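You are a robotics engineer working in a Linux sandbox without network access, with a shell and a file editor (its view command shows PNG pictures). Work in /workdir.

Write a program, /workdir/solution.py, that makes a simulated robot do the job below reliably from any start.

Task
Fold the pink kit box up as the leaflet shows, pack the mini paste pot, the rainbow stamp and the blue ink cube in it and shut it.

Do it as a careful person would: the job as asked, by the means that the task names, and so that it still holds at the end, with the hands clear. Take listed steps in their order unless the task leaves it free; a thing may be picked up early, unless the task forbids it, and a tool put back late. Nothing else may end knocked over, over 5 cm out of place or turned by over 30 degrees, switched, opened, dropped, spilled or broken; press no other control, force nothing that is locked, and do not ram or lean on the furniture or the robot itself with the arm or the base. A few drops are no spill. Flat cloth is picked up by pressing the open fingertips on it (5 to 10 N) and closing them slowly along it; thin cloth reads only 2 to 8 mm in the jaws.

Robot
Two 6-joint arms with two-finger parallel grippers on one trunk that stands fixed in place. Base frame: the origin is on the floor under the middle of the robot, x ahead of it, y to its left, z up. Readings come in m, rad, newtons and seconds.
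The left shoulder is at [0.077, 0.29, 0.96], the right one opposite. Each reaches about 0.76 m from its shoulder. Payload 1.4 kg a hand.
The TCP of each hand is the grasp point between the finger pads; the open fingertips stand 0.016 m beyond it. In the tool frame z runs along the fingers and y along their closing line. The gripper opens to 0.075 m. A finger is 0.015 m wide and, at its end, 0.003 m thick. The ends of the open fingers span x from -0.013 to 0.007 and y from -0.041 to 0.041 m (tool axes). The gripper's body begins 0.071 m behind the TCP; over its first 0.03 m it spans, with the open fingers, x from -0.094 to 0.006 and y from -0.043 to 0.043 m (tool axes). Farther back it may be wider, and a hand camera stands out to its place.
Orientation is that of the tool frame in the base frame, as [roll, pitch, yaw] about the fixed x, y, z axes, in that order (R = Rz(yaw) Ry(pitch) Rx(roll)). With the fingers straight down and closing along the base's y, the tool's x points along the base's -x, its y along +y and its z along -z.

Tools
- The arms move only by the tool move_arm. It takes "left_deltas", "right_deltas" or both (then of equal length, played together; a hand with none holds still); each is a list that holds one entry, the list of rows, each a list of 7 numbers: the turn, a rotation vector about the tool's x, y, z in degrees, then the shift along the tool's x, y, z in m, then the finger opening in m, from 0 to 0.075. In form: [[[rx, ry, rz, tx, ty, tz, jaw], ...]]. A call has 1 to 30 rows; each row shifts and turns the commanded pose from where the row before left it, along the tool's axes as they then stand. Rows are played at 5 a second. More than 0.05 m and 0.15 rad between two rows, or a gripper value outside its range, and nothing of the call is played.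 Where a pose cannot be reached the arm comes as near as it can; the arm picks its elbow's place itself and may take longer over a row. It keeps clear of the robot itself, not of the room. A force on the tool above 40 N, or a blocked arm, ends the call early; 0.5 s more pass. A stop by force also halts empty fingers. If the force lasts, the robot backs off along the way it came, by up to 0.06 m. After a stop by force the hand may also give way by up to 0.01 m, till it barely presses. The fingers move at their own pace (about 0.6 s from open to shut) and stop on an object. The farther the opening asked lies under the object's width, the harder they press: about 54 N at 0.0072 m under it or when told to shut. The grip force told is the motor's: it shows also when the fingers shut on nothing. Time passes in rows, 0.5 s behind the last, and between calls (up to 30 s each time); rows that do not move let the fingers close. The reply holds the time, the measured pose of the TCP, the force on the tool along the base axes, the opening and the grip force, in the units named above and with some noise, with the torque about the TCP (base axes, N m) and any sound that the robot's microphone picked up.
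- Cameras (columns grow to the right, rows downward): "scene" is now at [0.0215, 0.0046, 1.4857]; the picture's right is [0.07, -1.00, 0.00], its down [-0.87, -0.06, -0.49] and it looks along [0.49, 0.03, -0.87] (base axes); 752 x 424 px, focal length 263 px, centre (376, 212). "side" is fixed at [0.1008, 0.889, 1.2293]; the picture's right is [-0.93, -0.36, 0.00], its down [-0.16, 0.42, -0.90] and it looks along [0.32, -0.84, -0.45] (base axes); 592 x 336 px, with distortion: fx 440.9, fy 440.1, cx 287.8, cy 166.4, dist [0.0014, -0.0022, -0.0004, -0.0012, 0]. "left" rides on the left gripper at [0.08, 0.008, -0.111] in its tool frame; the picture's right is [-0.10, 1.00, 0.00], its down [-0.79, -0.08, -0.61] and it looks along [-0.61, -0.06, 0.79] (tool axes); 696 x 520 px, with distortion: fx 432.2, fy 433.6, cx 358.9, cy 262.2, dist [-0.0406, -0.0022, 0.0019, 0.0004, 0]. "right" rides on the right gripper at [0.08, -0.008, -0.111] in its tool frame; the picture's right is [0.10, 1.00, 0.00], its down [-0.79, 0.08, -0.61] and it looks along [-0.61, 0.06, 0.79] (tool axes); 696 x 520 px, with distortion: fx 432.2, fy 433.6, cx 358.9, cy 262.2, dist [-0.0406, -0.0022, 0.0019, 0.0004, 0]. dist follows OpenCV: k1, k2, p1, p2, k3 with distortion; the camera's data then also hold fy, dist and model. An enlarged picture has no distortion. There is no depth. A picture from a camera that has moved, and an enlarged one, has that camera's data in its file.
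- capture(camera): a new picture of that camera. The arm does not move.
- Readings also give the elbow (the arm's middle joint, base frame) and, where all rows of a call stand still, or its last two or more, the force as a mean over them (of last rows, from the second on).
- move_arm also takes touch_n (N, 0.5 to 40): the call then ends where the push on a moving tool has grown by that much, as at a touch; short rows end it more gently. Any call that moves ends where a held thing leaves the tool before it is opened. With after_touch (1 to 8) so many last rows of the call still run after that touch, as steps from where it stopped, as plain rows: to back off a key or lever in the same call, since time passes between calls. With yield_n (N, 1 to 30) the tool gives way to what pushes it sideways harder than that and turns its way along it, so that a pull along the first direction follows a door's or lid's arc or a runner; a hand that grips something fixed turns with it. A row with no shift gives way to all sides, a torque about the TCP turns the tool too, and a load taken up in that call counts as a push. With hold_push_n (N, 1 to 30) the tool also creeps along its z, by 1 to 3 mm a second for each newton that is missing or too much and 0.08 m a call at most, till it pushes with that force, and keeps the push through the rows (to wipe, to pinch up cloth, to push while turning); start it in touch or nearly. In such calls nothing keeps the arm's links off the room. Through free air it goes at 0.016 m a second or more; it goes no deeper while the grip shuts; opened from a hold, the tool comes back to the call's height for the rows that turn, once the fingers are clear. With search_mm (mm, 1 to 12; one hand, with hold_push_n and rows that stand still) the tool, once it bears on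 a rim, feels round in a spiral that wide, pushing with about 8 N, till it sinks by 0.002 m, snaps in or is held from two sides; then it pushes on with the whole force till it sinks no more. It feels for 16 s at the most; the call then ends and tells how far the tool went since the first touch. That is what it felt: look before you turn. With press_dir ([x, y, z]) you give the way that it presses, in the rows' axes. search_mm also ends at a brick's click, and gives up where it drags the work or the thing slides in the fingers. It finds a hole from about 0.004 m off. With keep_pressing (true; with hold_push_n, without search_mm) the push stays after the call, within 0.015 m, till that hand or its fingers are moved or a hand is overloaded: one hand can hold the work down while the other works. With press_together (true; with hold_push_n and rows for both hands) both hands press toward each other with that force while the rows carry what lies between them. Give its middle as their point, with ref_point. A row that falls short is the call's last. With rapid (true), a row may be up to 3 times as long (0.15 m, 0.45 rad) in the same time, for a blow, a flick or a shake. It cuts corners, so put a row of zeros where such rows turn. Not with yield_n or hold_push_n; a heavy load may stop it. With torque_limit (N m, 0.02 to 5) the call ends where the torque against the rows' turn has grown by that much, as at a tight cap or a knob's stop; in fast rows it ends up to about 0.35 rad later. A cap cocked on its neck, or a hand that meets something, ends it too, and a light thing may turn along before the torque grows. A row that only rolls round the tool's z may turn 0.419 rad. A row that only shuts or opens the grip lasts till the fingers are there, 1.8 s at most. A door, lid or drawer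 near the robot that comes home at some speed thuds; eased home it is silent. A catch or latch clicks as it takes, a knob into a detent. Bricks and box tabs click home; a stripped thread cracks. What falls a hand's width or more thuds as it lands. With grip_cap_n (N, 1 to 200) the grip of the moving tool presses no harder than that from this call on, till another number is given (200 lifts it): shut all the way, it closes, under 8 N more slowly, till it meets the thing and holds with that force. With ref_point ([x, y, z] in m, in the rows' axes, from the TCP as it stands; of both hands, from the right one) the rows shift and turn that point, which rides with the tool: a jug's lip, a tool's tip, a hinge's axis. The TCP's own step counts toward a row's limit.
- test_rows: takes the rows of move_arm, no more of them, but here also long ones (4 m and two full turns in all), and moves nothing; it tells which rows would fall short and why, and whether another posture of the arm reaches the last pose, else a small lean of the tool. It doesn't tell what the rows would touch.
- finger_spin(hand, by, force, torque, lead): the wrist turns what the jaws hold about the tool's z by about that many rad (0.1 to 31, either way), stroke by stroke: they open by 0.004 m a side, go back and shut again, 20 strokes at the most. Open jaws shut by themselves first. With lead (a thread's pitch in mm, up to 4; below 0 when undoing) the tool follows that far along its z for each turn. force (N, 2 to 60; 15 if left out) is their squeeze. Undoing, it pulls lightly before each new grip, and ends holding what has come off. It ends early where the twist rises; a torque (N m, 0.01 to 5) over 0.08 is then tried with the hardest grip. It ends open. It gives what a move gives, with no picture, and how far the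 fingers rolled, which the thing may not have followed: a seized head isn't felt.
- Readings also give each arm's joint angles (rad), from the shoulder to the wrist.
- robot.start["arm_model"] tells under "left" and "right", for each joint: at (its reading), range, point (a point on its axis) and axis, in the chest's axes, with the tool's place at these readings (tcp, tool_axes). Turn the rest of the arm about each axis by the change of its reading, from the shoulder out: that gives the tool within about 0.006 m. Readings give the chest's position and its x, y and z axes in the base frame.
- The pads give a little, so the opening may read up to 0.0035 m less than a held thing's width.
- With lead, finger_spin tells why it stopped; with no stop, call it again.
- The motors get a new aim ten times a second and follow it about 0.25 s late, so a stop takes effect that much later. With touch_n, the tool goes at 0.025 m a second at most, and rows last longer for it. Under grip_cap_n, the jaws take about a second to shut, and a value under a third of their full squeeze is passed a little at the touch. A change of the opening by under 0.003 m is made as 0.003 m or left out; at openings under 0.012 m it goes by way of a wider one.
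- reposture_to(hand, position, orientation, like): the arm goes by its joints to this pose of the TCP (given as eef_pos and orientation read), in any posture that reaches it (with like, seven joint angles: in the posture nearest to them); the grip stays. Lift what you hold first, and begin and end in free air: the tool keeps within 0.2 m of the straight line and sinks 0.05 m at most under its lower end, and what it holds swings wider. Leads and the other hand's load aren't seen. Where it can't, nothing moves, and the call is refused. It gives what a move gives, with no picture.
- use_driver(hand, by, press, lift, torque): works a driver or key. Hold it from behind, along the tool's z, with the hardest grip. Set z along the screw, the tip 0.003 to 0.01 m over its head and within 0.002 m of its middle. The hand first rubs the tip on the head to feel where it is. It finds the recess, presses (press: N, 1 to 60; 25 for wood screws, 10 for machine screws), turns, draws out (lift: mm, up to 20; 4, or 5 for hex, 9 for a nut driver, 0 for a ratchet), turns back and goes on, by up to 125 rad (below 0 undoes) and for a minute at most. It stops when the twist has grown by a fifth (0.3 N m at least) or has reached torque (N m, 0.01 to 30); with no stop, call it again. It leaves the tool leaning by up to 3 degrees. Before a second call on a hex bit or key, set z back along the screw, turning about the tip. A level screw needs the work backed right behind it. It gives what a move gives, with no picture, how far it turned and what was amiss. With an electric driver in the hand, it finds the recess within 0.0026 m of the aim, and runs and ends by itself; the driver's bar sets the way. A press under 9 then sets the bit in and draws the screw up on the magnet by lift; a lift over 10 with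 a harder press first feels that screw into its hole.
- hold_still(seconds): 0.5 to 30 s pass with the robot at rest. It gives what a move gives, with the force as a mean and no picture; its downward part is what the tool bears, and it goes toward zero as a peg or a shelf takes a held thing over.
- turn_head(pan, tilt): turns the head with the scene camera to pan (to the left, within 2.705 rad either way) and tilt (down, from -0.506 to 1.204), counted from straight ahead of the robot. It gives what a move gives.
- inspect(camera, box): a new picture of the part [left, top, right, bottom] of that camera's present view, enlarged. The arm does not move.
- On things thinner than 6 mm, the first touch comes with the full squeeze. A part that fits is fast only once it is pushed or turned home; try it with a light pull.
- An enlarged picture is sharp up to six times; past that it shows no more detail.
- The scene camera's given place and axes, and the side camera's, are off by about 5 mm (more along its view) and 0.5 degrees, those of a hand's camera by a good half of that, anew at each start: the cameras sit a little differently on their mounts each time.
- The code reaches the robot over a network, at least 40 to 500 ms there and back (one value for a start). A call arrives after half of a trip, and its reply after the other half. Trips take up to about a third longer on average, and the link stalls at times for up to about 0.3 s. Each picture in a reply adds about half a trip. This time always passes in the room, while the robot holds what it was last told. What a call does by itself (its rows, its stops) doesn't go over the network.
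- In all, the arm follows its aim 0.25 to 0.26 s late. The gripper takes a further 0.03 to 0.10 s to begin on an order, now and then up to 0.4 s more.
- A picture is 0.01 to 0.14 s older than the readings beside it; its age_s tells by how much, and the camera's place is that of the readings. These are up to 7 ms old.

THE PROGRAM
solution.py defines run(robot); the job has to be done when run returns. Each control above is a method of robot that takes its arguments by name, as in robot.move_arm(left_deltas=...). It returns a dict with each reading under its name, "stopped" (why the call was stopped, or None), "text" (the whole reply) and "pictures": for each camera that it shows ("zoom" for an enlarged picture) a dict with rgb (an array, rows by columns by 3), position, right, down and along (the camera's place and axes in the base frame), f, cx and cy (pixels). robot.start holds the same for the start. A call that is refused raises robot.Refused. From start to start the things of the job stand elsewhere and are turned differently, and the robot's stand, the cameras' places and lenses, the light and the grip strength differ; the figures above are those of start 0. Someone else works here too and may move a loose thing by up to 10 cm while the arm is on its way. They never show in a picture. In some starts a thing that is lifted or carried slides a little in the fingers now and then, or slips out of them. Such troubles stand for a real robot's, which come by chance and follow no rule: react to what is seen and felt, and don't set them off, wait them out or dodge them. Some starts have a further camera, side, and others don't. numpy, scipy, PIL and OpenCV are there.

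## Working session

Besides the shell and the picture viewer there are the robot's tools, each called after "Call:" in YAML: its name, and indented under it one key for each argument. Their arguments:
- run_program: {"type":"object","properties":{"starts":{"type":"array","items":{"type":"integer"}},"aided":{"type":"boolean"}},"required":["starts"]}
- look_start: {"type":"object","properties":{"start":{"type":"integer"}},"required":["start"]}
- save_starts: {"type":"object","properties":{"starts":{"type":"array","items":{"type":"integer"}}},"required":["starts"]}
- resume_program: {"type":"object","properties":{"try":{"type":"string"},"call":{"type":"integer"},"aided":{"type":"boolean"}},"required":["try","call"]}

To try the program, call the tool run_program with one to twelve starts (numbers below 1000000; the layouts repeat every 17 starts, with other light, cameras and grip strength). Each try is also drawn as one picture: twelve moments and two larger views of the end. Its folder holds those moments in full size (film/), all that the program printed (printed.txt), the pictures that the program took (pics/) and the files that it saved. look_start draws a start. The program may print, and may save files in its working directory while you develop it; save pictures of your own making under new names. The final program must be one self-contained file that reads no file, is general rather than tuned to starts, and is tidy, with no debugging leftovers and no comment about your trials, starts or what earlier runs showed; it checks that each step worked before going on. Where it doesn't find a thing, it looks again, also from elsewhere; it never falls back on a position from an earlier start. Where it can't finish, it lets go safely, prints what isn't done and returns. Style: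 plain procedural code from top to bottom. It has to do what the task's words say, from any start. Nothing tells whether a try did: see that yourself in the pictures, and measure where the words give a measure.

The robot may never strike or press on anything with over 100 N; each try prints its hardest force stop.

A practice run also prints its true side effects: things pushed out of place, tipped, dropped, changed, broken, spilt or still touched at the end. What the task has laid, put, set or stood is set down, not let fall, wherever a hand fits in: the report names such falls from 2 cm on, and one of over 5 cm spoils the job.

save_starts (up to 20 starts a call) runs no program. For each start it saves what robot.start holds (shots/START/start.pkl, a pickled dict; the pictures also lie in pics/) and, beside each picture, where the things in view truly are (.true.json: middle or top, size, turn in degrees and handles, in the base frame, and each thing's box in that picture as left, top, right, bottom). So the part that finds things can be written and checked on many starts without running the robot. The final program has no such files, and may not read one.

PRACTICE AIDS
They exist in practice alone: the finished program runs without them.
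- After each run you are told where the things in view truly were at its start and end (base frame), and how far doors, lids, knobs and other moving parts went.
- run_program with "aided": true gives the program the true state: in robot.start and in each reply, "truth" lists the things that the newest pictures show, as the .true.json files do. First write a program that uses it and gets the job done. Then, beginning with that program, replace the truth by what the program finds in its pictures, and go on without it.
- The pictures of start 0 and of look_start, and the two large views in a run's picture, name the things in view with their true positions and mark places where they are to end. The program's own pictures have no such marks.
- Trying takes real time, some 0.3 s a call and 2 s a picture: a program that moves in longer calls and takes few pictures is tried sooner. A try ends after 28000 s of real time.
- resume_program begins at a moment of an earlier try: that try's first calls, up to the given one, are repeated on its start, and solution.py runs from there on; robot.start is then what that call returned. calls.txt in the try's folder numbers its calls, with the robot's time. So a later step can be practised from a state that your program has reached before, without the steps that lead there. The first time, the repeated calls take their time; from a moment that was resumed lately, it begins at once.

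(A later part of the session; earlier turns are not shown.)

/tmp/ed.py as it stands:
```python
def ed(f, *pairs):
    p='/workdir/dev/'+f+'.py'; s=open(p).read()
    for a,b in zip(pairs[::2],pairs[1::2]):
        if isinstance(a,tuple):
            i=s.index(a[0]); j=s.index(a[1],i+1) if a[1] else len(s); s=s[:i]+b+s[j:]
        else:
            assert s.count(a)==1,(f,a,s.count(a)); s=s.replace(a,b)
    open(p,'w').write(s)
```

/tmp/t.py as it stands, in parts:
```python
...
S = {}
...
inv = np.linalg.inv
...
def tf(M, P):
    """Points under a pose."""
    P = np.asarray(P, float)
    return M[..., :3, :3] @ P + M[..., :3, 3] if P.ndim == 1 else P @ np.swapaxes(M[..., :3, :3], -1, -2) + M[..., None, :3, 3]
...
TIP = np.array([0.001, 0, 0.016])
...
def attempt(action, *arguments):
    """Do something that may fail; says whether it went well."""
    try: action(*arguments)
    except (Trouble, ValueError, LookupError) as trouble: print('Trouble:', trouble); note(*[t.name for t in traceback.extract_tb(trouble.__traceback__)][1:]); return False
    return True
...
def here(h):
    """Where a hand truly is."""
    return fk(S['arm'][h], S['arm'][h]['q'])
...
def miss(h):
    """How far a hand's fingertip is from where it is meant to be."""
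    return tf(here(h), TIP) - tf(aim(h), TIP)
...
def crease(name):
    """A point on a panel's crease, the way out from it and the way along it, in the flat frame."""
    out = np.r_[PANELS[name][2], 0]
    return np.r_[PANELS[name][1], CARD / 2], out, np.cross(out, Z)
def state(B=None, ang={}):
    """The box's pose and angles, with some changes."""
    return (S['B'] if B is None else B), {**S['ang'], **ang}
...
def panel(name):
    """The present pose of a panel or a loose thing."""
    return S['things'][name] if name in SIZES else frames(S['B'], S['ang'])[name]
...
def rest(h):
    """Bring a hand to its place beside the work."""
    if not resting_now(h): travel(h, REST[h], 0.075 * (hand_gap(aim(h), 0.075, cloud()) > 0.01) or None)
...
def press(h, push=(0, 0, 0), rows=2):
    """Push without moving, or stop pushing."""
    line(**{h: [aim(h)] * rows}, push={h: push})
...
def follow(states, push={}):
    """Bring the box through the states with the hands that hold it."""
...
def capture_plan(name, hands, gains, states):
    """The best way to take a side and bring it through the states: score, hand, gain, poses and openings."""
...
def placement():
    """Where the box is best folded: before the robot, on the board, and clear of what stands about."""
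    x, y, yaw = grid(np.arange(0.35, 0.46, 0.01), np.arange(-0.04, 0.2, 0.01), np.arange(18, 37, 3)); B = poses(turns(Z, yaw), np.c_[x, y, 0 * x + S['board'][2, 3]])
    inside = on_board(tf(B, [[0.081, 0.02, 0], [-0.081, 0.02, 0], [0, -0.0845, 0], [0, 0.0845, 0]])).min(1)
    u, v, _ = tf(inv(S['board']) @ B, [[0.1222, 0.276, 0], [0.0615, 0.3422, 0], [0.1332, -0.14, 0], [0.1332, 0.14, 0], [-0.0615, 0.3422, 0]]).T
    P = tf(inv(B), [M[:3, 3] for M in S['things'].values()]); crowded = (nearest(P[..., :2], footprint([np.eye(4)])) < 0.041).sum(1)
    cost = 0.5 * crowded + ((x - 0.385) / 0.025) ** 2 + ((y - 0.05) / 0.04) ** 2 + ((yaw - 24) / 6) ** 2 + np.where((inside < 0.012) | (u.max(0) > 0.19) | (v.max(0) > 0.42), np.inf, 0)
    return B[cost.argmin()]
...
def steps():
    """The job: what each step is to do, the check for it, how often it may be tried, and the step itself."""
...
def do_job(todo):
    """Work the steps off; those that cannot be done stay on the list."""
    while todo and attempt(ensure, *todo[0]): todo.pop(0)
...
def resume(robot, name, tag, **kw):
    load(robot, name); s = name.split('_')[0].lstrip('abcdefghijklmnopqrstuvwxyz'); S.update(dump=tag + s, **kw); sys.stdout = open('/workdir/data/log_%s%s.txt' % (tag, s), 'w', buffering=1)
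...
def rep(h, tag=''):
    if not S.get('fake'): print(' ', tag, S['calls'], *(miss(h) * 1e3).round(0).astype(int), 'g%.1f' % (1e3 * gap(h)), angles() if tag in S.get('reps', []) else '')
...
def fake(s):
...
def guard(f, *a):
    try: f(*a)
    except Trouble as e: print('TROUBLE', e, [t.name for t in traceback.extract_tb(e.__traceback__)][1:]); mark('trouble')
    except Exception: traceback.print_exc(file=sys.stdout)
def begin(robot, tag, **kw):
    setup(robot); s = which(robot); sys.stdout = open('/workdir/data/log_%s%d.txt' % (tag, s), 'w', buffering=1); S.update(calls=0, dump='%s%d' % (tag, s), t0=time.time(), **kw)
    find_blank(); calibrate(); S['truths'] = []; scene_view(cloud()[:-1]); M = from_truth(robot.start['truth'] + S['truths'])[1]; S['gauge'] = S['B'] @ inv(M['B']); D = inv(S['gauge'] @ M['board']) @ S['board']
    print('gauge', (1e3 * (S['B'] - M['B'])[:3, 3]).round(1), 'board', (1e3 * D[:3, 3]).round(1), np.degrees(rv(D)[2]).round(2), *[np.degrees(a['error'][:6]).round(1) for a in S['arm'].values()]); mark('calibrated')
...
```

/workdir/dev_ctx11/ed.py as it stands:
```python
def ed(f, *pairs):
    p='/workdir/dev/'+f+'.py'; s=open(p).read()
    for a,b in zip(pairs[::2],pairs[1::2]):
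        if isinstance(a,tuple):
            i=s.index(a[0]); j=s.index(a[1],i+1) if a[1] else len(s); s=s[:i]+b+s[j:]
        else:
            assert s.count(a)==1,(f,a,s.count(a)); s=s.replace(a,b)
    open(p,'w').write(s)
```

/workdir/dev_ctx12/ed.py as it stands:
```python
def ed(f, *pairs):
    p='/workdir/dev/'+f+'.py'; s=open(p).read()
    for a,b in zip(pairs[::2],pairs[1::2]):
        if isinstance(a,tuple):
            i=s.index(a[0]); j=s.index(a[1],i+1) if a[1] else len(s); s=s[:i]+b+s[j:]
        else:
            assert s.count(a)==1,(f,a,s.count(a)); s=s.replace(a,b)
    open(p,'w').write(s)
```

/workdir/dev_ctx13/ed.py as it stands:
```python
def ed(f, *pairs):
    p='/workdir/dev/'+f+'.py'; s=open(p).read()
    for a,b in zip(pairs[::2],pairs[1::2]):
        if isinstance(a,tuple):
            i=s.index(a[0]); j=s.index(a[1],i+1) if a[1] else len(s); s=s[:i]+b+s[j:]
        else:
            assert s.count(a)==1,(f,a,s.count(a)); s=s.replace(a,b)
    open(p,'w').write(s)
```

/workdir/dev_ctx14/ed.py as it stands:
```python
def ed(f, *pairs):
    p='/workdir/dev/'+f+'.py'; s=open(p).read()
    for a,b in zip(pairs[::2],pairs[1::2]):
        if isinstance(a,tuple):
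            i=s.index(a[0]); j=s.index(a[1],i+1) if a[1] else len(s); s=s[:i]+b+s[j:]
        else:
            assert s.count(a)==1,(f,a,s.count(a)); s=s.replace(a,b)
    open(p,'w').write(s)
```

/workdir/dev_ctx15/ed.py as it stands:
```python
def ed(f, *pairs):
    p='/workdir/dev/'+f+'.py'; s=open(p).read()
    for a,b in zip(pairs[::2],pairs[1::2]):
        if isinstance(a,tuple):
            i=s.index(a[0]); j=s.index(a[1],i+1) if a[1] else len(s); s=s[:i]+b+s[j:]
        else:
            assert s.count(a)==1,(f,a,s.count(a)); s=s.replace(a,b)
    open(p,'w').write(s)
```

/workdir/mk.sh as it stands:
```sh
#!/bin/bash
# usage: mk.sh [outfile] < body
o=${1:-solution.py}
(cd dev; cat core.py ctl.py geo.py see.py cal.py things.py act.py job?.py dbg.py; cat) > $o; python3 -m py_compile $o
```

```bash
cd /workdir; python3 - <<'E'
import cv2,numpy as np
ims=[cv2.imread('runs/083_start3072/pics/%s_scene.png'%n) for n in ('125','192','263')]
print(ims[0].shape)
h,w=ims[0].shape[:2]
out=np.hstack([cv2.resize(i[int(h*.15):int(h*.8),int(w*.3):int(w*.7)],None,fx=1.6*752/w,fy=1.6*752/w,interpolation=cv2.INTER_CUBIC) for i in ims])
cv2.imwrite('/tmp/a.png',out)
E
sed -n 1,125p dev/core.py
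```

```text
(424, 752, 3)
import numpy as np, cv2
from scipy.optimize import least_squares
from scipy.spatial import KDTree
from scipy.spatial.distance import cdist
from scipy.spatial.transform import Rotation
H = ('left', 'right')
S = {}
X, Y, Z = np.eye(3)
DOWN = np.diag([-1., 1, -1])
class Trouble(Exception):
    """A step did not go as it should."""
# ---- poses (all of these take one or many) ---------------------------------------------
inv = np.linalg.inv
def unit(v):
    return v / np.maximum(1e-9, np.linalg.norm(v, axis=-1, keepdims=True))
def dot(a, b):
    """Scalar products along the last axis, which is kept."""
    return (a * b).sum(-1, keepdims=True)
def grid(*axes):
    """All combinations of the given values, as one flat array for each."""
    return [a.ravel() for a in np.meshgrid(*[np.array(a, float) for a in axes])]
def turns(axis, deg):
    """Rotation matrices about one axis."""
    K = np.cross(np.eye(3), unit(np.array(axis, float))); t = np.radians(deg)[..., None, None]
    return np.eye(3) + np.sin(t) * K + (1 - np.cos(t)) * (K @ K)
def poses(R, p, at=(0, 0, 0)):
    """Poses with the rotations R whose own point `at` lies on p."""
    p = p - (R @ np.array(at, float)[..., None])[..., 0]; G = np.zeros(p.shape[:-1] + (4, 4))
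    G[..., :3, :3] = R; G[..., :3, 3] = p; G[..., 3, 3] = 1
    return G
def tf(M, P):
    """Points under a pose."""
    P = np.asarray(P, float)
    return M[..., :3, :3] @ P + M[..., :3, 3] if P.ndim == 1 else P @ np.swapaxes(M[..., :3, :3], -1, -2) + M[..., None, :3, 3]
def rv(M):
    """Rotation vectors of poses."""
    return Rotation.from_matrix(M[..., :3, :3]).as_rotvec()
def Rv(v):
    """Rotation matrices of rotation vectors."""
    return Rotation.from_rotvec(v).as_matrix()
def nudge(x):
    """Poses from rotation vectors and shifts."""
    return poses(Rv(x[..., :3]), x[..., 3:6])
def moved(G, d):
    return poses(G[..., :3, :3], G[..., :3, 3] + d)
def backed(G, d):
    """Poses of a tool drawn back along its fingers."""
    return moved(G, -d * G[..., :3, 2])
def between(A, B, t, at=(0, 0, 0)):
    """The pose a share t of the way from A to B, on which the point `at` goes straight."""
    return poses(A[:3, :3] @ Rv(rv(inv(A) @ B) * t), tf(A, at) * (1 - t) + tf(B, at) * t, at)
def apart(A, B, at=(0, 0, 0)):
    """How far two poses differ: metres and degrees."""
    return np.linalg.norm(tf(A, at) - tf(B, at)), np.degrees(np.linalg.norm(rv(inv(A) @ B)))
def nearest(P, Q):
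    """How far each of the points P is from the nearest of Q."""
    return KDTree(Q).query(P)[0]
def piecemeal(function, items, *arguments):
    """Work through a long array a part at a time."""
    return np.concatenate([function(items[i:i + 1000], *arguments) for i in range(0, len(items), 1000)])
# ---- the arms' kinematics ------------------------------------------------------------------
JOINTS = [0, 1, 3, 4, 5, 6]
TIP = np.array([0.001, 0, 0.016])
WRIST = np.array([-0.044, 0, -0.166])
def make_arm(start, h):
    """An arm's record, from the model that the robot tells."""
    m = start['arm_model'][h]; chest = np.array(start['chest position'])
    a = dict(at=np.array(m['at'])[JOINTS], range=np.array(m['range'])[JOINTS], point=np.array(m['point'])[JOINTS] + chest, axis=unit(np.array(m['axis'])[JOINTS]),
             tool=poses(Rv(rv(np.array(m['tool_axes']).T)), m['tcp'] + chest), screw=np.zeros((6, 4, 4)), error=np.zeros(18))
    a['screw'][:, :3, :3] = np.cross(np.eye(3), a['axis'][:, None]); a['screw'][:, :3, 3] = np.cross(a['point'], a['axis'])
    angles, _, axes = arm_angles(a, a['tool']); a['sign'] = np.sign(dot(axes, a['axis'])[:, 0]); a['zero'] = a['at'] - a['sign'] * angles
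    a['safe'] = a['range'] + np.outer([0, 0, 0, 0, 1, 0], [0.15, -0.15]); a['safe'][2, 0] = a['zero'][2] + 0.3
    return a
def chain(a, q):
    """The tool's pose for the joint angles q, a point on each joint's axis, and the axes."""
    t = (np.asarray(q) - a['at'])[..., None, None]; M = np.eye(4) + np.sin(t) * a['screw'] + (1 - np.cos(t)) * (a['screw'] @ a['screw'])
    for i in range(1, 6): M[..., i, :, :] = M[..., i - 1, :, :] @ M[..., i, :, :]
    return M[..., 5, :, :] @ a['tool'], np.einsum('...ij,...j', M[..., :3, :3], a['point']) + M[..., :3, 3], np.einsum('...ij,...j', M[..., :3, :3], a['axis'])
def fk(a, q):
    return chain(a, q)[0]
def ik(a, G, q):
    """Joint angles near q that put the tool at G."""
    for _ in range(30):
        M, P, A = chain(a, q); e = np.r_[G[:3, 3] - M[:3, 3], 0.2 * rv(G @ inv(M))]
        if np.linalg.norm(e) < 2e-5: break
        J = np.c_[np.cross(A, M[:3, 3] - P), 0.2 * A].T; d = np.linalg.solve(J.T @ J + 1e-5 * np.eye(6), J.T @ e)
        q = q + d * min(1, 0.5 / np.abs(d).max())
    return q
def arm_angles(a, G):
    """Plain geometric angles that put the tool at the poses G, the arm's joint centres, and its axes."""
    W = tf(G, WRIST); x, z = G[..., :3, 0], G[..., :3, 2]; base = a['point'][0]
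    psi = np.arctan2(W[..., 1] - base[1], W[..., 0] - base[0]); u = np.stack([np.cos(psi), np.sin(psi), 0 * psi], -1); n = np.cross(Z, u)
    pitch = np.arctan2((z * u).sum(-1), z[..., 2]) % (2 * np.pi) - np.pi / 2
    e = np.cos(pitch)[..., None] * u - np.sin(pitch)[..., None] * Z; across = np.cross(e, n)
    shoulder = np.r_[base[:2], a['point'][1][2]] + 0.02 * u; J4 = W - 0.0742 * e; d = J4 - shoulder
    L1, L2 = np.linalg.norm(np.diff(a['point'][1:4], axis=0), axis=1); D = np.linalg.norm(d, axis=-1); dip = np.arctan2(-d[..., 2], (d * u).sum(-1))
    upper = dip - np.arccos(np.clip((L1 ** 2 + D ** 2 - L2 ** 2) / (2 * L1 * D), -1, 1)); lower = dip + np.arccos(np.clip((L2 ** 2 + D ** 2 - L1 ** 2) / (2 * L2 * D), -1, 1))
    elbow = shoulder + L1 * (np.cos(upper)[..., None] * u - np.sin(upper)[..., None] * Z)
    angles = np.stack([psi, upper, lower - upper, pitch - lower, np.arcsin(np.clip((z * n).sum(-1), -1, 1)), np.arctan2((x * np.cross(z, across)).sum(-1), (x * across).sum(-1))], -1)
    return angles, np.stack([shoulder, elbow, J4, J4 + 0.05 * across, W + 0.05 * across, W], -2), np.stack([Z + 0 * u, n, n, n, across, z], -2)
def misread(a, q, error=None):
    """How far the joints truly stand from the readings q: by an offset each, and as if the arm's foot were a little displaced."""
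    error = a['error'] if error is None else error; _, P, A = chain(a, q)
    J = np.swapaxes(np.concatenate([A, np.cross(A, a['point'][0] - P)], -1), -1, -2)
    d = np.linalg.solve(J + 1e-9 * np.eye(6), np.broadcast_to(error[6:12, None], J.shape[:-1] + (1,)))[..., 0]
    return error[:6] + d * 0.15 / np.maximum(0.15, np.abs(d).max(-1, keepdims=True))
def as_read(a, q, rounds=6):
    """The readings at which the joints truly stand at q."""
    read = q - a['error'][:6]
    for _ in range(rounds): read = q - misread(a, read)
    return read
def margin(a, q, limits='range'):
    """How far the joints stay from their limits, both truly and by their readings."""
    inside = lambda q: np.minimum(q - a[limits][:, 0], a[limits][:, 1] - q).min(-1); room = np.array(inside(q)); k = room > 0
    room[k] = np.minimum(room[k], inside(as_read(a, q[k], 1)))
    return room
def postures(h, G):
    """Joint angles for poses of a hand."""
    a = S['arm'][h]; middle = a['range'].mean(1)
    return (a['sign'] * arm_angles(a, G)[0] + a['zero'] - middle + np.pi) % (2 * np.pi) - np.pi + middle
def room(h, G):
    """How far a hand's joints stay from their limits at the poses G."""
    return margin(S['arm'][h], postures(h, G), 'safe')
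def other(h):
    return 'left' if h == 'right' else 'right'
```

View /tmp/a.png

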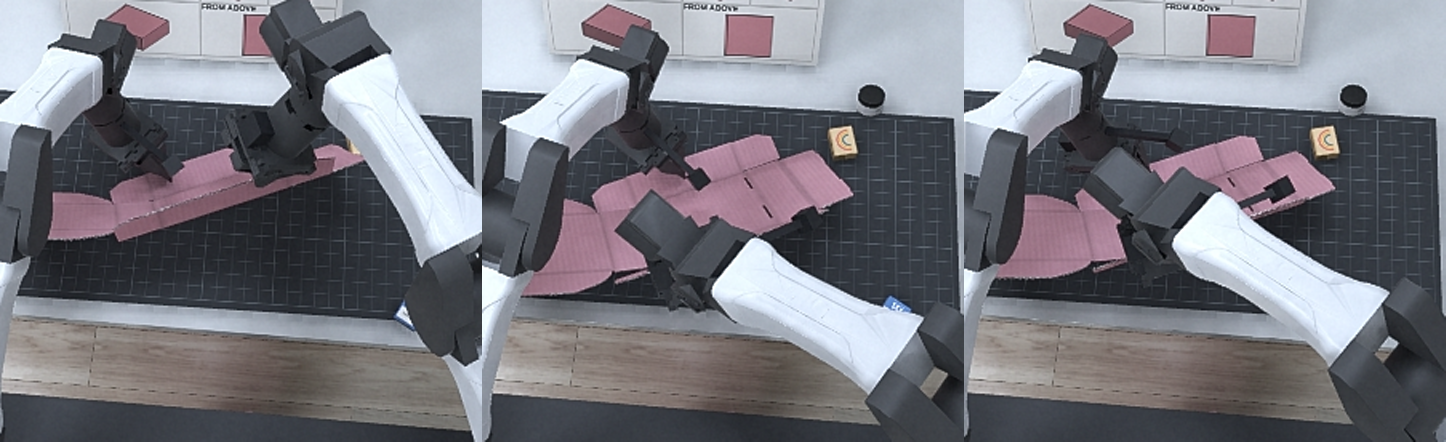

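```bash
cd /workdir; ./mk.sh <<'E'
real_dwell = dwell
def dwell(s):
    if not S.pop('exp', 0): return real_dwell(s)
    h = 'right'; out = panel('right side')[:3, :3] @ X; base = S['arm']['left']['push'].copy()
    print('left miss', miss('left') * 1e3, 'pin at', tf(inv(panel('right side')), tf(here('left'), TIP)))
    for o, d, p in ((0, 5, 16), (3, 5, 16), (3, 10, 16), (6, 10, 16), (6, 10, 22), (9, 12, 22)):
        press('left', -p * Z); press(h, o * out - d * Z, 3); print(o, d, p, (miss('left') * 1e3).round(), end=''); rep(h, 'raised')
    real_dwell(4); rep(h, 'raised')
def run(robot):
    resume(robot, 'p12_60', 'q', reps=['raised', 'down', 'bent', 'placed'], exp=1); guard(do_job, [steps()[0][:2] + (1,) + steps()[0][3:]])
E
cat > /tmp/body.txt <<'E'
fake('p12_60'); rest('left'); rest('right'); S['B']=placement(); S['things'].pop('rainbow stamp')
for a in (10,13,16,19,22,25,28):
    S['ang'].update({'left side':65,'right side':a})
    print(a, [capture_plan('right side', H, range(0, 49, 6), [state(ang={'right side': a}) for a in (90, (90 + end) / 2, end)])[:3] for end in (140,110)])
E
./mk.sh /tmp/t.py < /tmp/body.txt; OMP_NUM_THREADS=1 python3 /tmp/t.py
```

```text
10 [(inf,), (inf,)]
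13 [(inf,), (inf,)]
16 [(inf,), (inf,)]
19 [(np.float64(5.3872318257661105), 'left', 48), (np.float64(5.3872318257661105), 'left', 48)]
22 [(np.float64(4.709671294823069), 'left', 36), (np.float64(4.709671294823069), 'left', 36)]
25 [(np.float64(4.445805700707779), 'left', 36), (np.float64(4.445805700707779), 'left', 36)]
28 [(np.float64(4.008753934045153), 'left', 30), (np.float64(4.008753934045153), 'left', 30)]
```

Call:
resume_program:
  try: "083_start3072"
  call: 60
  aided: true

```text
start 3072: the program ran to its end; ended at 277 s after 74 calls; force stops 0; side effects: none; picture: runs/084_start3072/film.png
truly, at the start (base frame, m): pink kit box middle [0.413, 0.103, 0.739], turned 1.0 degrees; mini paste pot middle [0.65, -0.176, 0.748], turned -10.0 degrees; pink kit box inside top [0.413, 0.104, 0.74], turned 1.0 degrees; rainbow stamp middle [0.574, -0.135, 0.749], turned 14.0 degrees; blue ink cube middle [0.323, -0.214, 0.748], turned -120.0 degrees; pink kit box left side middle [0.306, 0.1, 0.739], turned to -0.0 degrees (shut 90.0, open 0.0); pink kit box left front ear middle [0.309, -0.011, 0.739], turned to -0.0 degrees (shut 90.0, open 0.0); pink kit box left back ear middle [0.303, 0.21, 0.739], turned to 0.0 degrees (shut 90.0, open 0.0); pink kit box front wall middle [0.415, -0.008, 0.739], turned to -0.0 degrees (shut 90.0, open 0.0); pink kit box back wall middle [0.41, 0.214, 0.739], turned to -0.0 degrees (shut 90.0, open 0.0); black project board middle [0.471, 0.091, 0.734], turned -89.0 degrees; pink kit box wall top middle [0.416, -0.036, 0.739], turned to -0.0 degrees (shut 90.0, open 0.0); pink kit box inner wall middle [0.417, -0.064, 0.739], turned to 0.0 degrees (shut 90.0, open 0.0); pink kit box right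 side middle [0.52, 0.106, 0.739], turned to -0.0 degrees (shut 90.0, open 0.0); pink kit box left lid wing middle [0.309, 0.322, 0.739], turned to 0.0 degrees (shut 90.0, open 0.0); pink kit box right front ear middle [0.522, -0.006, 0.739], turned to -0.0 degrees (shut 90.0, open 0.0)
truly, at the end (base frame, m): pink kit box middle [0.417, 0.051, 0.739], turned 24.0 degrees; mini paste pot middle [0.65, -0.176, 0.748], turned -10.0 degrees; pink kit box inside top [0.416, 0.053, 0.74], turned 24.0 degrees; rainbow stamp middle [0.574, -0.135, 0.749], turned 14.0 degrees; blue ink cube middle [0.323, -0.214, 0.748], turned -120.0 degrees; pink kit box lid flap middle [0.285, 0.343, 0.739], turned to 0.1 degrees (shut 90.0, open 0.0); pink kit box lid middle [0.327, 0.25, 0.74], turned to -1.4 degrees (shut 90.0, open 0.0); pink kit box left front ear middle [0.378, -0.089, 0.762], turned to 0.1 degrees (shut 90.0, open 0.0); pink kit box right lid wing middle [0.413, 0.293, 0.747], turned to 22.4 degrees (shut 90.0, open 0.0); pink kit box left lid wing middle [0.236, 0.213, 0.74], turned to -0.0 degrees (shut 90.0, open 0.0); pink kit box inner wall middle [0.486, -0.101, 0.74], turned to 0.0 degrees (shut 90.0, open 0.0); pink kit box wall top middle [0.474, -0.075, 0.74], turned to 0.1 degrees (shut 90.0, open 0.0); pink kit box left side middle [0.332, 0.013, 0.762], turned to 61.8 degrees (shut 90.0, open 0.0); pink kit box front wall middle [0.463, -0.049, 0.739], turned to 0.7 degrees (shut 90.0, open 0.0); pink kit box back wall middle [0.371, 0.152, 0.739], turned to 1.1 degrees (shut 90.0, open 0.0); pink kit box left back ear middle [0.287, 0.113, 0.762], turned to 0.0 degrees (shut 90.0, open 0.0)
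truly, parts that move: pink kit box left side turns from 90 (shut) to 0 (open) degrees: -0 at the start, -0 to 112.1 on the way, 61.8 at the end; pink kit box left front ear turns from 90 (shut) to 0 (open) degrees: -0 at the start, -0 to 0.1 on the way, 0.1 at the end; pink kit box left back ear turns from 90 (shut) to 0 (open) degrees: 0 at the start, 0 to 0 on the way, 0 at the end; pink kit box front wall turns from 90 (shut) to 0 (open) degrees: -0 at the start, -0 to 1.7 on the way, 0.7 at the end; pink kit box back wall turns from 90 (shut) to 0 (open) degrees: -0 at the start, -0 to 16.8 on the way, 1.1 at the end; pink kit box wall top turns from 90 (shut) to 0 (open) degrees: -0 at the start, -0 to 0.1 on the way, 0.1 at the end; pink kit box inner wall turns from 90 (shut) to 0 (open) degrees: 0 at the start, 0 to 0 on the way, 0 at the end; pink kit box right side turns from 90 (shut) to 0 (open) degrees: -0 at the start, -0 to 61.3 on the way, 33.5 at the end
```

```bash
cd /workdir; cat data/log_q12.txt | cut -c1-200
```

```text
== give both sides their first bend
lift 2.143
LOOK 67 r  B 0/0.1>0/0.0 
  up 76 6 2 3 g40.3 
  deep 77 0 2 0 g40.0 
  shut 79 0 0 0 g0.9 
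  placed 84 6 3 2 g1.2 ls=73 B 7/0
prefold right side right left side 2.002 68
LOOK 90 l H B 6/0.2>1/1.9 ls 75>83(74) BAD
  raised 94 -16 -10 -6 g1.2 bw=15 ls=36 rs=42 rlw=8 B 11/11
left miss [0.1706 2.2004 1.8659] pin at [0.1089 0.0515 0.0007]
0 5 16 [0. 2. 2.]  raised 97 -16 -10 -7 g1.2 bw=15 ls=36 rs=43 rlw=8 B 11/11
3 5 16 [0. 3. 1.]  raised 100 -13 -11 -6 g1.2 bw=15 ls=35 rs=44 rlw=9 B 10/11
3 10 16 [-0.  3.  0.]  raised 103 -17 -11 -12 g1.2 bw=16 ls=39 rs=45 rlw=11 B 13/12
6 10 16 [-0.  3. -3.]  raised 106 -10 -10 -17 g1.2 bw=12 ls=35 rs=57 rlw=37 B 13/10
6 10 22 [-0.  3. -4.]  raised 109 -10 -10 -17 g1.2 bw=12 ls=35 rs=58 rlw=37 B 12/9
9 12 22 [-0.  3. -4.]  raised 112 -3 -8 -13 g1.2 bw=12 ls=30 rs=61 rlw=42 B 8/6
  raised 114 -1 -7 -12 g1.2 bw=12 ls=28 rs=61 rlw=43 B 7/6
  down 121 -1 -1 0 g0.9 ls=74 rs=34 B 3/2
bend 114
  bent 123 0 -2 -2 g0.9 ls=112 rs=34 B 4/2
LOOK 134 lr  B 1/0.9>1/0.0 
OK give both sides their first bend 134 ls=64 rs=34 rlw=24 206s
```

```bash
cd /workdir; cp -r dev dev_ctx16; cd dev; python3 - <<'E'
from ed import ed
ed('job1', "follow(states); rep(h, 'raised'); dwell(2)", "follow(states)\n    attempt(press, h, S['B'][:3, :3] @ (14 * crease(name)[1] + 3 * Z), 4); rep(h, 'raised'); dwell(3)",
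 '''"""Give the flat side its first bend: one hand holds it down while the other lifts the rest of the box by the other side."""''',
 '''"""Give the flat side its first bend: one hand holds it down while the other lifts the rest of the box by the other side, and then bears down on the crease."""''')
E
cd ..; ./mk.sh <<'E'
def run(robot):
    guard(lambda: (begin(robot, 'p', reps=['raised', 'down']), do_job(steps())))
E
grep -n "def may_push" -A6 dev/*.py | head -12
```

```text
dev/geo.py:117:def may_push(h, G, force):
dev/geo.py-118-    """Whether the robot will take the commands that make a hand push so from the poses G."""
dev/geo.py-119-    a = S['arm'][h]; q = postures(h, G); M, P, A = chain(a, q); sent = as_read(a, q + np.cross(A, tf(M, TIP)[..., None, :] - P) @ force / STIFF, 1)
dev/geo.py-120-    return beam_gap(arm_balls(h, fk(a, sent), 0.02)).min(-1) > 0.018
dev/geo.py-121-def room_gap(h, G, b, shy=0):
dev/geo.py-122-    """Clearance of an arm's balls from the robot's beam (truly, and as the robot reckons), its shoulder, the table and what stands round the board."""
dev/geo.py-123-    r = b[..., 3]; u, v, z = np.moveaxis(tf(inv(S['board']), b[..., :3]), -1, 0)
```

Call:
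run_program:
  starts: [3072,3078]
  aided: true

```text
start 3072: the program ran to its end; ended at 1255 s after 672 calls; force stops 0; side effects: none; picture: runs/085_start3072/film.png
truly, at the start (base frame, m): pink kit box middle [0.413, 0.103, 0.739], turned 1.0 degrees; mini paste pot middle [0.65, -0.176, 0.748], turned -10.0 degrees; pink kit box inside top [0.413, 0.104, 0.74], turned 1.0 degrees; rainbow stamp middle [0.574, -0.135, 0.749], turned 14.0 degrees; blue ink cube middle [0.323, -0.214, 0.748], turned -120.0 degrees; pink kit box left side middle [0.306, 0.1, 0.739], turned to -0.0 degrees (shut 90.0, open 0.0); pink kit box left front ear middle [0.309, -0.011, 0.739], turned to -0.0 degrees (shut 90.0, open 0.0); pink kit box left back ear middle [0.303, 0.21, 0.739], turned to 0.0 degrees (shut 90.0, open 0.0); pink kit box front wall middle [0.415, -0.008, 0.739], turned to -0.0 degrees (shut 90.0, open 0.0); pink kit box back wall middle [0.41, 0.214, 0.739], turned to -0.0 degrees (shut 90.0, open 0.0); black project board middle [0.471, 0.091, 0.734], turned -89.0 degrees; pink kit box wall top middle [0.416, -0.036, 0.739], turned to -0.0 degrees (shut 90.0, open 0.0); pink kit box inner wall middle [0.417, -0.064, 0.739], turned to 0.0 degrees (shut 90.0, open 0.0); pink kit box right side middle [0.52, 0.106, 0.739], turned to -0.0 degrees (shut 90.0, open 0.0); pink kit box left lid wing middle [0.309, 0.322, 0.739], turned to 0.0 degrees (shut 90.0, open 0.0); pink kit box right front ear middle [0.522, -0.006, 0.739], turned to -0.0 degrees (shut 90.0, open 0.0)
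truly, at the end (base frame, m): pink kit box middle [0.384, 0.028, 0.739], turned 5.0 degrees; mini paste pot middle [0.416, 0.003, 0.754], turned -4.0 degrees; pink kit box inside top [0.384, 0.029, 0.74], turned 5.0 degrees; rainbow stamp middle [0.357, -0.004, 0.751], turned 5.0 degrees; blue ink cube middle [0.349, 0.06, 0.75], turned -85.0 degrees; pink kit box wall top middle [0.391, -0.054, 0.791], turned to 86.3 degrees (shut 90.0, open 0.0); pink kit box left front ear middle [0.339, -0.058, 0.765], turned to 89.6 degrees (shut 90.0, open 0.0); pink kit box front wall middle [0.391, -0.056, 0.765], turned to 89.5 degrees (shut 90.0, open 0.0); pink kit box inner wall middle [0.391, -0.051, 0.766], turned to 92.9 degrees (shut 90.0, open 0.0); pink kit box lid flap middle [0.391, -0.048, 0.763], turned to 86.9 degrees (shut 90.0, open 0.0); pink kit box right front ear middle [0.443, -0.049, 0.765], turned to 89.6 degrees (shut 90.0, open 0.0); pink kit box left side middle [0.303, 0.021, 0.765], turned to 89.5 degrees (shut 90.0, open 0.0); pink kit box left lid wing middle [0.307, 0.023, 0.767], turned to 92.4 degrees (shut 90.0, open 0.0); pink kit box lid middle [0.384, 0.033, 0.788], turned to 93.2 degrees (shut 90.0, open 0.0); pink kit box left back ear middle [0.324, 0.105, 0.765], turned to 91.8 degrees (shut 90.0, open 0.0); pink kit box back wall middle [0.377, 0.113, 0.765], turned to 89.0 degrees (shut 90.0, open 0.0)
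truly, parts that move: pink kit box left side turns from 90 (shut) to 0 (open) degrees: -0 at the start, -0 to 143.3 on the way, 89.5 at the end; pink kit box left front ear turns from 90 (shut) to 0 (open) degrees: -0 at the start, -6.4 to 156.2 on the way, 89.6 at the end; pink kit box left back ear turns from 90 (shut) to 0 (open) degrees: 0 at the start, -6.4 to 172 on the way, 91.8 at the end; pink kit box front wall turns from 90 (shut) to 0 (open) degrees: -0 at the start, -0 to 90.7 on the way, 89.5 at the end; pink kit box back wall turns from 90 (shut) to 0 (open) degrees: -0 at the start, -1.7 to 90.7 on the way, 89 at the end; pink kit box wall top turns from 90 (shut) to 0 (open) degrees: -0 at the start, -0 to 97.9 on the way, 86.3 at the end; pink kit box inner wall turns from 90 (shut) to 0 (open) degrees: 0 at the start, 0 to 105 on the way, 92.9 at the end; pink kit box right side turns from 90 (shut) to 0 (open) degrees: -0 at the start, -0 to 144 on the way, 89.5 at the end

start 3078: the program ran to its end; ended at 1173 s after 644 calls; force stops 0; side effects: none; picture: runs/085_start3078/film.png
truly, at the start (base frame, m): pink kit box middle [0.367, 0.16, 0.739], turned -1.0 degrees; mini paste pot middle [0.436, -0.162, 0.752], turned 92.0 degrees; pink kit box inside top [0.367, 0.161, 0.74], turned -1.0 degrees; rainbow stamp middle [0.365, -0.167, 0.749], turned -100.0 degrees; blue ink cube middle [0.226, -0.164, 0.748], turned -133.0 degrees; pink kit box left side middle [0.26, 0.161, 0.739], turned to -0.0 degrees (shut 90.0, open 0.0); pink kit box left front ear middle [0.259, 0.049, 0.739], turned to -0.0 degrees (shut 90.0, open 0.0); pink kit box front wall middle [0.366, 0.049, 0.739], turned to -0.0 degrees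 (shut 90.0, open 0.0); black project board middle [0.373, 0.171, 0.734], turned -91.0 degrees; red ribbon reel middle [0.5, -0.37, 0.739], turned -90.0 degrees; pink kit box wall top middle [0.366, 0.021, 0.739], turned to -0.0 degrees (shut 90.0, open 0.0); pink kit box inner wall middle [0.366, -0.007, 0.739], turned to -0.0 degrees (shut 90.0, open 0.0); pink kit box left back ear middle [0.262, 0.271, 0.739], turned to 0.0 degrees (shut 90.0, open 0.0); pink kit box back wall middle [0.369, 0.27, 0.739], turned to -0.0 degrees (shut 90.0, open 0.0); pink kit box right side middle [0.475, 0.158, 0.739], turned to -0.0 degrees (shut 90.0, open 0.0); pink kit box right front ear middle [0.473, 0.047, 0.739], turned to -0.0 degrees (shut 90.0, open 0.0)
truly, at the end (base frame, m): pink kit box middle [0.382, 0.028, 0.739], turned 5.0 degrees; mini paste pot middle [0.35, -0.005, 0.754], turned -171.0 degrees; pink kit box inside top [0.382, 0.03, 0.74], turned 5.0 degrees; rainbow stamp middle [0.416, 0.001, 0.751], turned -175.0 degrees; blue ink cube middle [0.345, 0.061, 0.75], turned 125.0 degrees; pink kit box wall top middle [0.39, -0.054, 0.791], turned to 86.1 degrees (shut 90.0, open 0.0); pink kit box left front ear middle [0.338, -0.058, 0.765], turned to 89.6 degrees (shut 90.0, open 0.0); pink kit box front wall middle [0.39, -0.056, 0.765], turned to 89.5 degrees (shut 90.0, open 0.0); pink kit box inner wall middle [0.389, -0.051, 0.766], turned to 93.1 degrees (shut 90.0, open 0.0); red ribbon reel middle [0.5, -0.37, 0.739], turned -90.0 degrees; pink kit box lid flap middle [0.389, -0.048, 0.763], turned to 85.9 degrees (shut 90.0, open 0.0); pink kit box right front ear middle [0.441, -0.049, 0.765], turned to 89.6 degrees (shut 90.0, open 0.0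); pink kit box left side middle [0.301, 0.021, 0.765], turned to 89.5 degrees (shut 90.0, open 0.0); pink kit box left lid wing middle [0.306, 0.024, 0.767], turned to 92.6 degrees (shut 90.0, open 0.0); black project board middle [0.373, 0.171, 0.734], turned -91.0 degrees; pink kit box lid middle [0.381, 0.034, 0.788], turned to 94.1 degrees (shut 90.0, open 0.0)
truly, parts that move: pink kit box left side turns from 90 (shut) to 0 (open) degrees: -0 at the start, -3.3 to 144.2 on the way, 89.5 at the end; pink kit box left front ear turns from 90 (shut) to 0 (open) degrees: -0 at the start, -7.4 to 155.6 on the way, 89.6 at the end; pink kit box front wall turns from 90 (shut) to 0 (open) degrees: -0 at the start, -0 to 90.7 on the way, 89.5 at the end; pink kit box wall top turns from 90 (shut) to 0 (open) degrees: -0 at the start, -0 to 99.7 on the way, 86.1 at the end; pink kit box inner wall turns from 90 (shut) to 0 (open) degrees: -0 at the start, -0 to 106.6 on the way, 93.1 at the end; pink kit box left back ear turns from 90 (shut) to 0 (open) degrees: 0 at the start, -7.7 to 172 on the way, 99.6 at the end; pink kit box back wall turns from 90 (shut) to 0 (open) degrees: -0 at the start, -0.8 to 90.5 on the way, 90.5 at the end; pink kit box right side turns from 90 (shut) to 0 (open) degrees: -0 at the start, -0 to 144.4 on the way, 89.5 at the end
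```

```bash
cd /workdir; for f in data/log_p12.txt data/log_p1.txt; do echo $f; grep -E "raised|down|OK|Trouble|TROUBLE|prefold|BAD|==|lid" $f | cut -c1-170; done
```

```text
data/log_p12.txt
LOOK 60 lr  B 0/0.0>0/0.0 
OK calibrated 61  140s
== give both sides their first bend
LOOK 68 r  B 0/0.1>0/0.0 
prefold right side right left side 2.022 68
LOOK 93 l H B 4/0.1>1/1.1 
  raised 98 -1 -7 -10 g1.2 bw=10 ls=28 rs=62 rlw=46 B 7/5
  down 106 1 0 0 g0.9 ls=74 rs=33 B 2/1
LOOK 117 lr  B 2/1.2>0/0.0 
OK give both sides their first bend 117 ls=64 rs=35 rlw=26 313s
== fold the right side
LOOK 121 l  B 0/0.1>1/0.0 
LOOK 138 lr  B 2/0.2>1/0.1 
OK fold the right side 138 ls=64 rs=83 rlw=26 366s
== fold the left side
LOOK 143 l  B 1/0.0>1/0.0 
LOOK 160 lr  B 0/0.1>1/0.0 
OK fold the left side 160 ls=82 rs=83 rlw=25 423s
== fold the right front ear
LOOK 166 r  B 0/0.0>1/0.2 
LOOK 185 lr  B 1/0.1>1/0.0 
OK fold the right front ear 185 ls=79 rs=80 rfe=83 rlw=26 474s
== fold the right back ear
LOOK 191 l  B 1/0.0>1/0.2 
LOOK 209 lr  B 1/0.2>0/0.0 
OK fold the right back ear 209 ls=82 rs=80 rfe=83 rbe=85 rlw=26 521s
== fold the left front ear
LOOK 215 r  B 0/0.0>0/0.0 pot 6 
LOOK 234 lr  B 1/0.1>0/0.0 
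OK fold the left front ear 234 ls=81 lfe=83 rs=80 rfe=83 rbe=83 rlw=26 571s
== fold the left back ear
LOOK 241 l  B 0/0.0>1/0.2 
LOOK 263 lr  B 1/0.2>0/0.0 
OK fold the left back ear 263 ls=81 lfe=83 lbe=86 rs=80 rfe=83 rbe=83 rlw=25 628s
== roll and lock the front wall
LOOK 267 r  B 0/0.0>0/0.0 rs 80>80(77) 
  raised 275 0 -1 -1 g1.2 fw=47 ls=81 lfe=81 lbe=86 rs=77 rfe=82 rbe=83 B 2/1
  down 278 0 -2 1 g1.2 fw=23 ls=81 lfe=81 lbe=86 rs=77 rfe=82 rbe=83 B 3/0
LOOK 287 lr  B 3/0.2>0/0.0 
LOOK 291 l  B 0/0.0>0/0.1 fw 23>26(22) rfe 85>85(82) 
LOOK 302 r H B 0/0.0>1/0.1 fw 26>26(22) iw -6>-7(0) rfe 85>85(82) 
LOOK 322 r H B 1/0.0>2/0.0 rfe 85>88(84) rbe 85>87(83) 
OK squeezed 335 fw=90 wt=90 iw=90 ls=90 lfe=90 lbe=88 rs=90 rfe=90 rbe=87 rlw=25 783s
  down 342 -1 0 -1 g6.2 fw=90 wt=76 iw=104 ls=89 lfe=90 lbe=86 rs=89 rfe=90 rbe=82 B 4/1
  down 345 -2 0 -5 g6.2 fw=90 wt=87 iw=93 ls=89 lfe=90 lbe=86 rs=89 rfe=90 rbe=82 B 4/1
LOOK 358 lr  B 4/0.9>1/0.2 
OK roll and lock the front wall 358 fw=90 wt=90 iw=90 ls=90 lfe=90 lbe=86 rs=90 rfe=90 rbe=82 rlw=25 840s
== set the right back ear square
LOOK 362 r  B 1/0.2>1/0.0 
LOOK 375 l H B 1/0.0>0/0.0 rbe 82>89(82) 
LOOK 393 lr  B 0/0.0>0/0.0 
OK set the right back ear square 393 fw=90 wt=90 iw=90 ls=90 lfe=90 lbe=86 rs=90 rfe=90 rbe=100 rlw=26 915s
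== set the left back ear square
LOOK 397 r  B 0/0.0>0/0.1 
LOOK 411 l H B 1/0.0>0/0.0 
LOOK 433 lr  B 1/0.1>0/0.1 
OK set the left back ear square 433 fw=90 wt=90 iw=90 ls=90 lfe=90 lbe=98 rs=90 rfe=90 rbe=99 rlw=25 1014s
== fold the right lid wing
turn the right lid wing left 0.01
turn the right lid wing left 0.40
LOOK 437 r  B 0/0.1>0/0.1 
turn the right lid wing left 0.01
LOOK 444 l H B 4/1.4>3/0.1 pot 4 
turn the right lid wing left 0.04
LOOK 451 l H B 5/2.6>2/1.3 l -4>-5(-2) rlw 28>28(24) 
turn the right lid wing left 0.80
turn the right lid wing left 0.00
turn the right lid wing left 0.40
turn the right lid wing left 0.00
LOOK 470 lr  B 4/0.2>0/0.0 
OK fold the right lid wing 470 fw=90 wt=90 iw=90 bw=19 l=6 flap=-8 ls=90 lfe=90 lbe=98 rs=90 rfe=90 rbe=100 rlw=95 1153s
== fold the left lid wing
turn the left lid wing left 0.07
turn the left lid wing left 0.00
LOOK 474 r  B 0/0.1>1/0.1 
turn the left lid wing left 0.07
LOOK 487 l H B 3/0.9>3/0.5 
turn the left lid wing left 0.07
LOOK 492 l H B 4/0.5>2/0.8 
turn the left lid wing left 0.00
turn the left lid wing left 0.00
turn the left lid wing left 0.00
LOOK 510 lr  B 3/0.1>0/0.0 flap -10>2(-1) 
OK fold the left lid wing 510 fw=90 wt=90 iw=90 bw=19 l=5 flap=2 ls=90 lfe=90 lbe=97 llw=92 rs=90 rfe=90 rbe=99 rlw=95 1280s
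== fold the flap
LOOK 514 r  B 0/0.0>1/0.0 
LOOK 532 l H B 3/1.1>2/0.6 
LOOK 538 l H B 3/0.1>2/1.2 
LOOK 556 lr  B 2/0.1>0/0.1 
OK fold the flap 556 fw=90 wt=90 iw=90 bw=23 l=6 flap=62 ls=90 lfe=90 lbe=97 llw=93 rs=90 rfe=90 rbe=98 rlw=95 1393s
== pack the pot, the stamp and the cube
LOOK 560 r  B 0/0.0>0/0.0 
LOOK 578 lr  B 1/0.0>0/0.1 
== pack the pot, the stamp and the cube
LOOK 582 r  B 0/0.0>0/0.1 
LOOK 599 lr  B 1/0.1>0/0.0 
== pack the pot, the stamp and the cube
LOOK 603 r  B 0/0.0>0/0.0 
LOOK 620 lr  B 1/0.0>1/0.0 
OK pack the pot, the stamp and the cube 620 fw=90 wt=90 iw=90 bw=22 l=7 flap=62 ls=90 lfe=90 lbe=97 llw=91 rs=90 rfe=90 rbe=98 rlw=95 1491s
== shut the lid
lid 2.016
LOOK 624 r  B 1/0.1>0/0.0 stamp 5 
LOOK 632 l H B 1/0.1>2/0.1 
LOOK 644 r  B 2/0.1>2/0.1 
LOOK 648 r  B 2/0.1>1/0.0 
LOOK 672 lr  B 2/0.0>0/0.0 llw 94>81(92) BAD
OK shut the lid 672 fw=90 wt=90 iw=90 bw=87 l=92 flap=88 ls=90 lfe=90 lbe=92 llw=81 rs=90 rfe=90 rbe=97 rlw=92 1631s
data/log_p1.txt
LOOK 57 lr  B 0/0.0>0/0.0 
OK calibrated 58  136s
== give both sides their first bend
slide left 0.042 0.04 12.0 0.012
LOOK 62 l  B 0/0.0>0/0.1 
LOOK 73 lr  B 4/0.3>0/0.0 
== give both sides their first bend
slide left 0.003 0.04 0.0 0.012
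LOOK 77 l  B 0/0.0>0/0.1 
LOOK 93 lr  B 0/0.3>0/0.1 
== give both sides their first bend
LOOK 97 r  B 0/0.1>0/0.1 
LOOK 108 l  B 4/2.7>1/0.6 ls 0>0(-3) 
LOOK 112 l  B 1/0.6>3/0.7 ls 0>0(-3) 
LOOK 132 lr  B 2/0.4>1/0.0 
prefold left side left right side 1.7 68
LOOK 136 l  B 1/0.1>0/0.0 
LOOK 148 r H B 1/0.1>0/0.1 
  raised 153 2 -1 -3 g1.1 bw=12 ls=67 rs=24 B 5/2
  down 160 0 -1 1 g0.9 ls=36 rs=75 B 1/0
LOOK 171 lr  B 2/0.5>1/0.0 
OK give both sides their first bend 171 ls=37 llw=27 rs=83 403s
== fold the left side
LOOK 175 l  B 1/0.0>1/0.0 
LOOK 190 lr  B 3/0.4>1/0.1 
OK fold the left side 190 ls=83 llw=27 rs=83 458s
== fold the right front ear
LOOK 196 r  B 1/0.0>0/0.0 ls 83>85(80) 
LOOK 213 lr  B 0/0.2>1/0.1 
OK fold the right front ear 213 ls=82 llw=27 rs=80 rfe=83 503s
== fold the right back ear
LOOK 219 l  B 1/0.1>1/0.1 ls 82>85(80) rs 80>80(77) 
LOOK 241 lr  B 1/0.1>1/0.1 
OK fold the right back ear 241 ls=83 llw=27 rs=80 rfe=83 rbe=86 556s
== fold the left front ear
LOOK 246 r  B 1/0.1>0/0.0 ls 83>84(80) 
LOOK 266 lr  B 1/0.1>1/0.0 
OK fold the left front ear 266 ls=83 lfe=85 llw=27 rs=80 rfe=83 rbe=86 608s
== fold the left back ear
Trouble: the hands find no way to fold the left back ear
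LOOK 269 lr  B 1/0.0>0/0.0 
== fold the left back ear
LOOK 275 l  B 0/0.0>2/0.0 iw -0>6(0) rs 79>81(77) 
LOOK 294 lr  B 2/0.0>1/0.0 
OK fold the left back ear 294 wt=-6 iw=6 bw=2 l=-2 ls=83 lfe=85 lbe=84 llw=27 rs=79 rfe=83 rbe=86 674s
== roll and lock the front wall
LOOK 298 r  B 0/0.0>1/0.0 
  raised 309 1 0 0 g0.9 fw=45 ls=82 lfe=83 lbe=85 rs=77 rfe=82 rbe=86 B 1/1
  down 312 1 -2 1 g0.9 fw=21 ls=83 lfe=83 lbe=85 rs=77 rfe=82 rbe=86 B 5/0
LOOK 320 lr  B 5/0.4>1/0.0 
LOOK 324 l  B 0/0.0>1/0.0 
LOOK 334 r H B 2/0.3>1/0.1 
LOOK 352 r H B 1/0.0>0/0.0 rfe 85>92(84) BAD
OK squeezed 361 fw=90 wt=90 iw=90 ls=90 lfe=90 lbe=84 llw=24 rs=90 rfe=90 rbe=88 816s
  down 368 0 -1 -1 g6.3 fw=90 wt=74 iw=106 ls=90 lfe=90 lbe=85 rs=89 rfe=90 rbe=86 B 3/1
  down 371 0 -1 -3 g6.3 fw=90 wt=87 iw=93 ls=90 lfe=90 lbe=85 rs=89 rfe=90 rbe=86 B 3/1
LOOK 384 lr  B 2/0.8>2/0.1 
OK roll and lock the front wall 384 fw=90 wt=90 iw=90 bw=2 l=-2 ls=90 lfe=90 lbe=84 llw=28 rs=90 rfe=90 rbe=86 872s
== set the left back ear square
LOOK 388 r  B 2/0.1>1/0.1 
LOOK 397 l H B 2/0.1>2/0.2 
LOOK 414 lr  B 2/0.0>2/0.1 llw 28>28(25) 
OK set the left back ear square 414 fw=90 wt=90 iw=90 ls=90 lfe=90 lbe=100 llw=28 rs=90 rfe=90 rbe=86 954s
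== fold the right lid wing
turn the right lid wing left 0.01
turn the right lid wing left 0.40
LOOK 418 r  B 2/0.1>1/0.0 
turn the right lid wing left 0.01
LOOK 425 l H B 5/2.3>2/0.9 
turn the right lid wing left 0.01
LOOK 430 l H B 4/2.5>3/1.4 l -4>-5(-2) 
turn the right lid wing left 0.80
turn the right lid wing left 0.00
turn the right lid wing left 0.40
turn the right lid wing left 0.00
LOOK 449 lr  B 2/0.2>1/0.2 flap -2>-6(-9) 
OK fold the right lid wing 449 fw=90 wt=90 iw=90 bw=19 l=5 flap=-6 ls=90 lfe=90 lbe=99 llw=28 rs=90 rfe=90 rbe=86 rlw=95 1084s
== fold the left lid wing
turn the left lid wing left 0.01
turn the left lid wing left 0.00
LOOK 453 r  B 1/0.2>3/0.0 
turn the left lid wing left 0.01
LOOK 473 l H B 4/1.1>3/0.7 
turn the left lid wing left 0.01
LOOK 478 l H B 2/0.2>4/1.1 [0, -3, -3][-1, 0, 0] flap -12>-14(-9) lbe 97>96(100) BAD
turn the left lid wing left 0.00
turn the left lid wing left 0.00
turn the left lid wing left 0.00
LOOK 495 lr  B 2/0.1>1/0.3 
OK fold the left lid wing 495 fw=90 wt=90 iw=90 bw=19 l=6 ls=90 lfe=90 lbe=97 llw=94 rs=90 rfe=90 rbe=85 rlw=95 1215s
== fold the flap
LOOK 499 r  B 1/0.2>1/0.4 bw 19>16(19) 
LOOK 506 l H B 3/1.0>3/0.5 
LOOK 512 l H B 3/1.1>3/0.4 
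LOOK 532 lr  B 1/0.1>1/0.1 
OK fold the flap 532 fw=90 wt=90 iw=90 bw=23 l=6 flap=61 ls=90 lfe=90 lbe=99 llw=92 rs=90 rfe=90 rbe=86 rlw=95 1326s
== pack the pot, the stamp and the cube
LOOK 536 r  B 1/0.1>1/0.2 
LOOK 549 lr  B 1/0.2>1/0.1 
== pack the pot, the stamp and the cube
LOOK 553 r  B 1/0.2>1/0.3 
LOOK 570 lr  B 1/0.2>1/0.1 
== pack the pot, the stamp and the cube
LOOK 574 r  B 1/0.1>1/0.2 
LOOK 592 lr  B 1/0.2>1/0.1 
OK pack the pot, the stamp and the cube 592 fw=90 wt=90 iw=90 bw=22 l=7 flap=61 ls=90 lfe=90 lbe=99 llw=92 rs=90 rfe=90 rbe=85 rlw=95 1422s
== shut the lid
lid 2.024
LOOK 596 r  B 2/0.1>1/0.0 bw 22>19(23) pot 5 
LOOK 607 l H B 1/0.2>2/0.2 
LOOK 619 r  B 2/0.8>2/0.8 
LOOK 623 r  B 1/0.8>1/0.2 flap 59>57(60) 
LOOK 644 lr  B 1/0.2>1/0.2 llw 95>83(93) BAD
OK shut the lid 644 fw=90 wt=90 iw=90 bw=86 l=93 flap=88 ls=90 lfe=90 lbe=98 llw=83 rs=90 rfe=90 rbe=81 rlw=95 1556s
```

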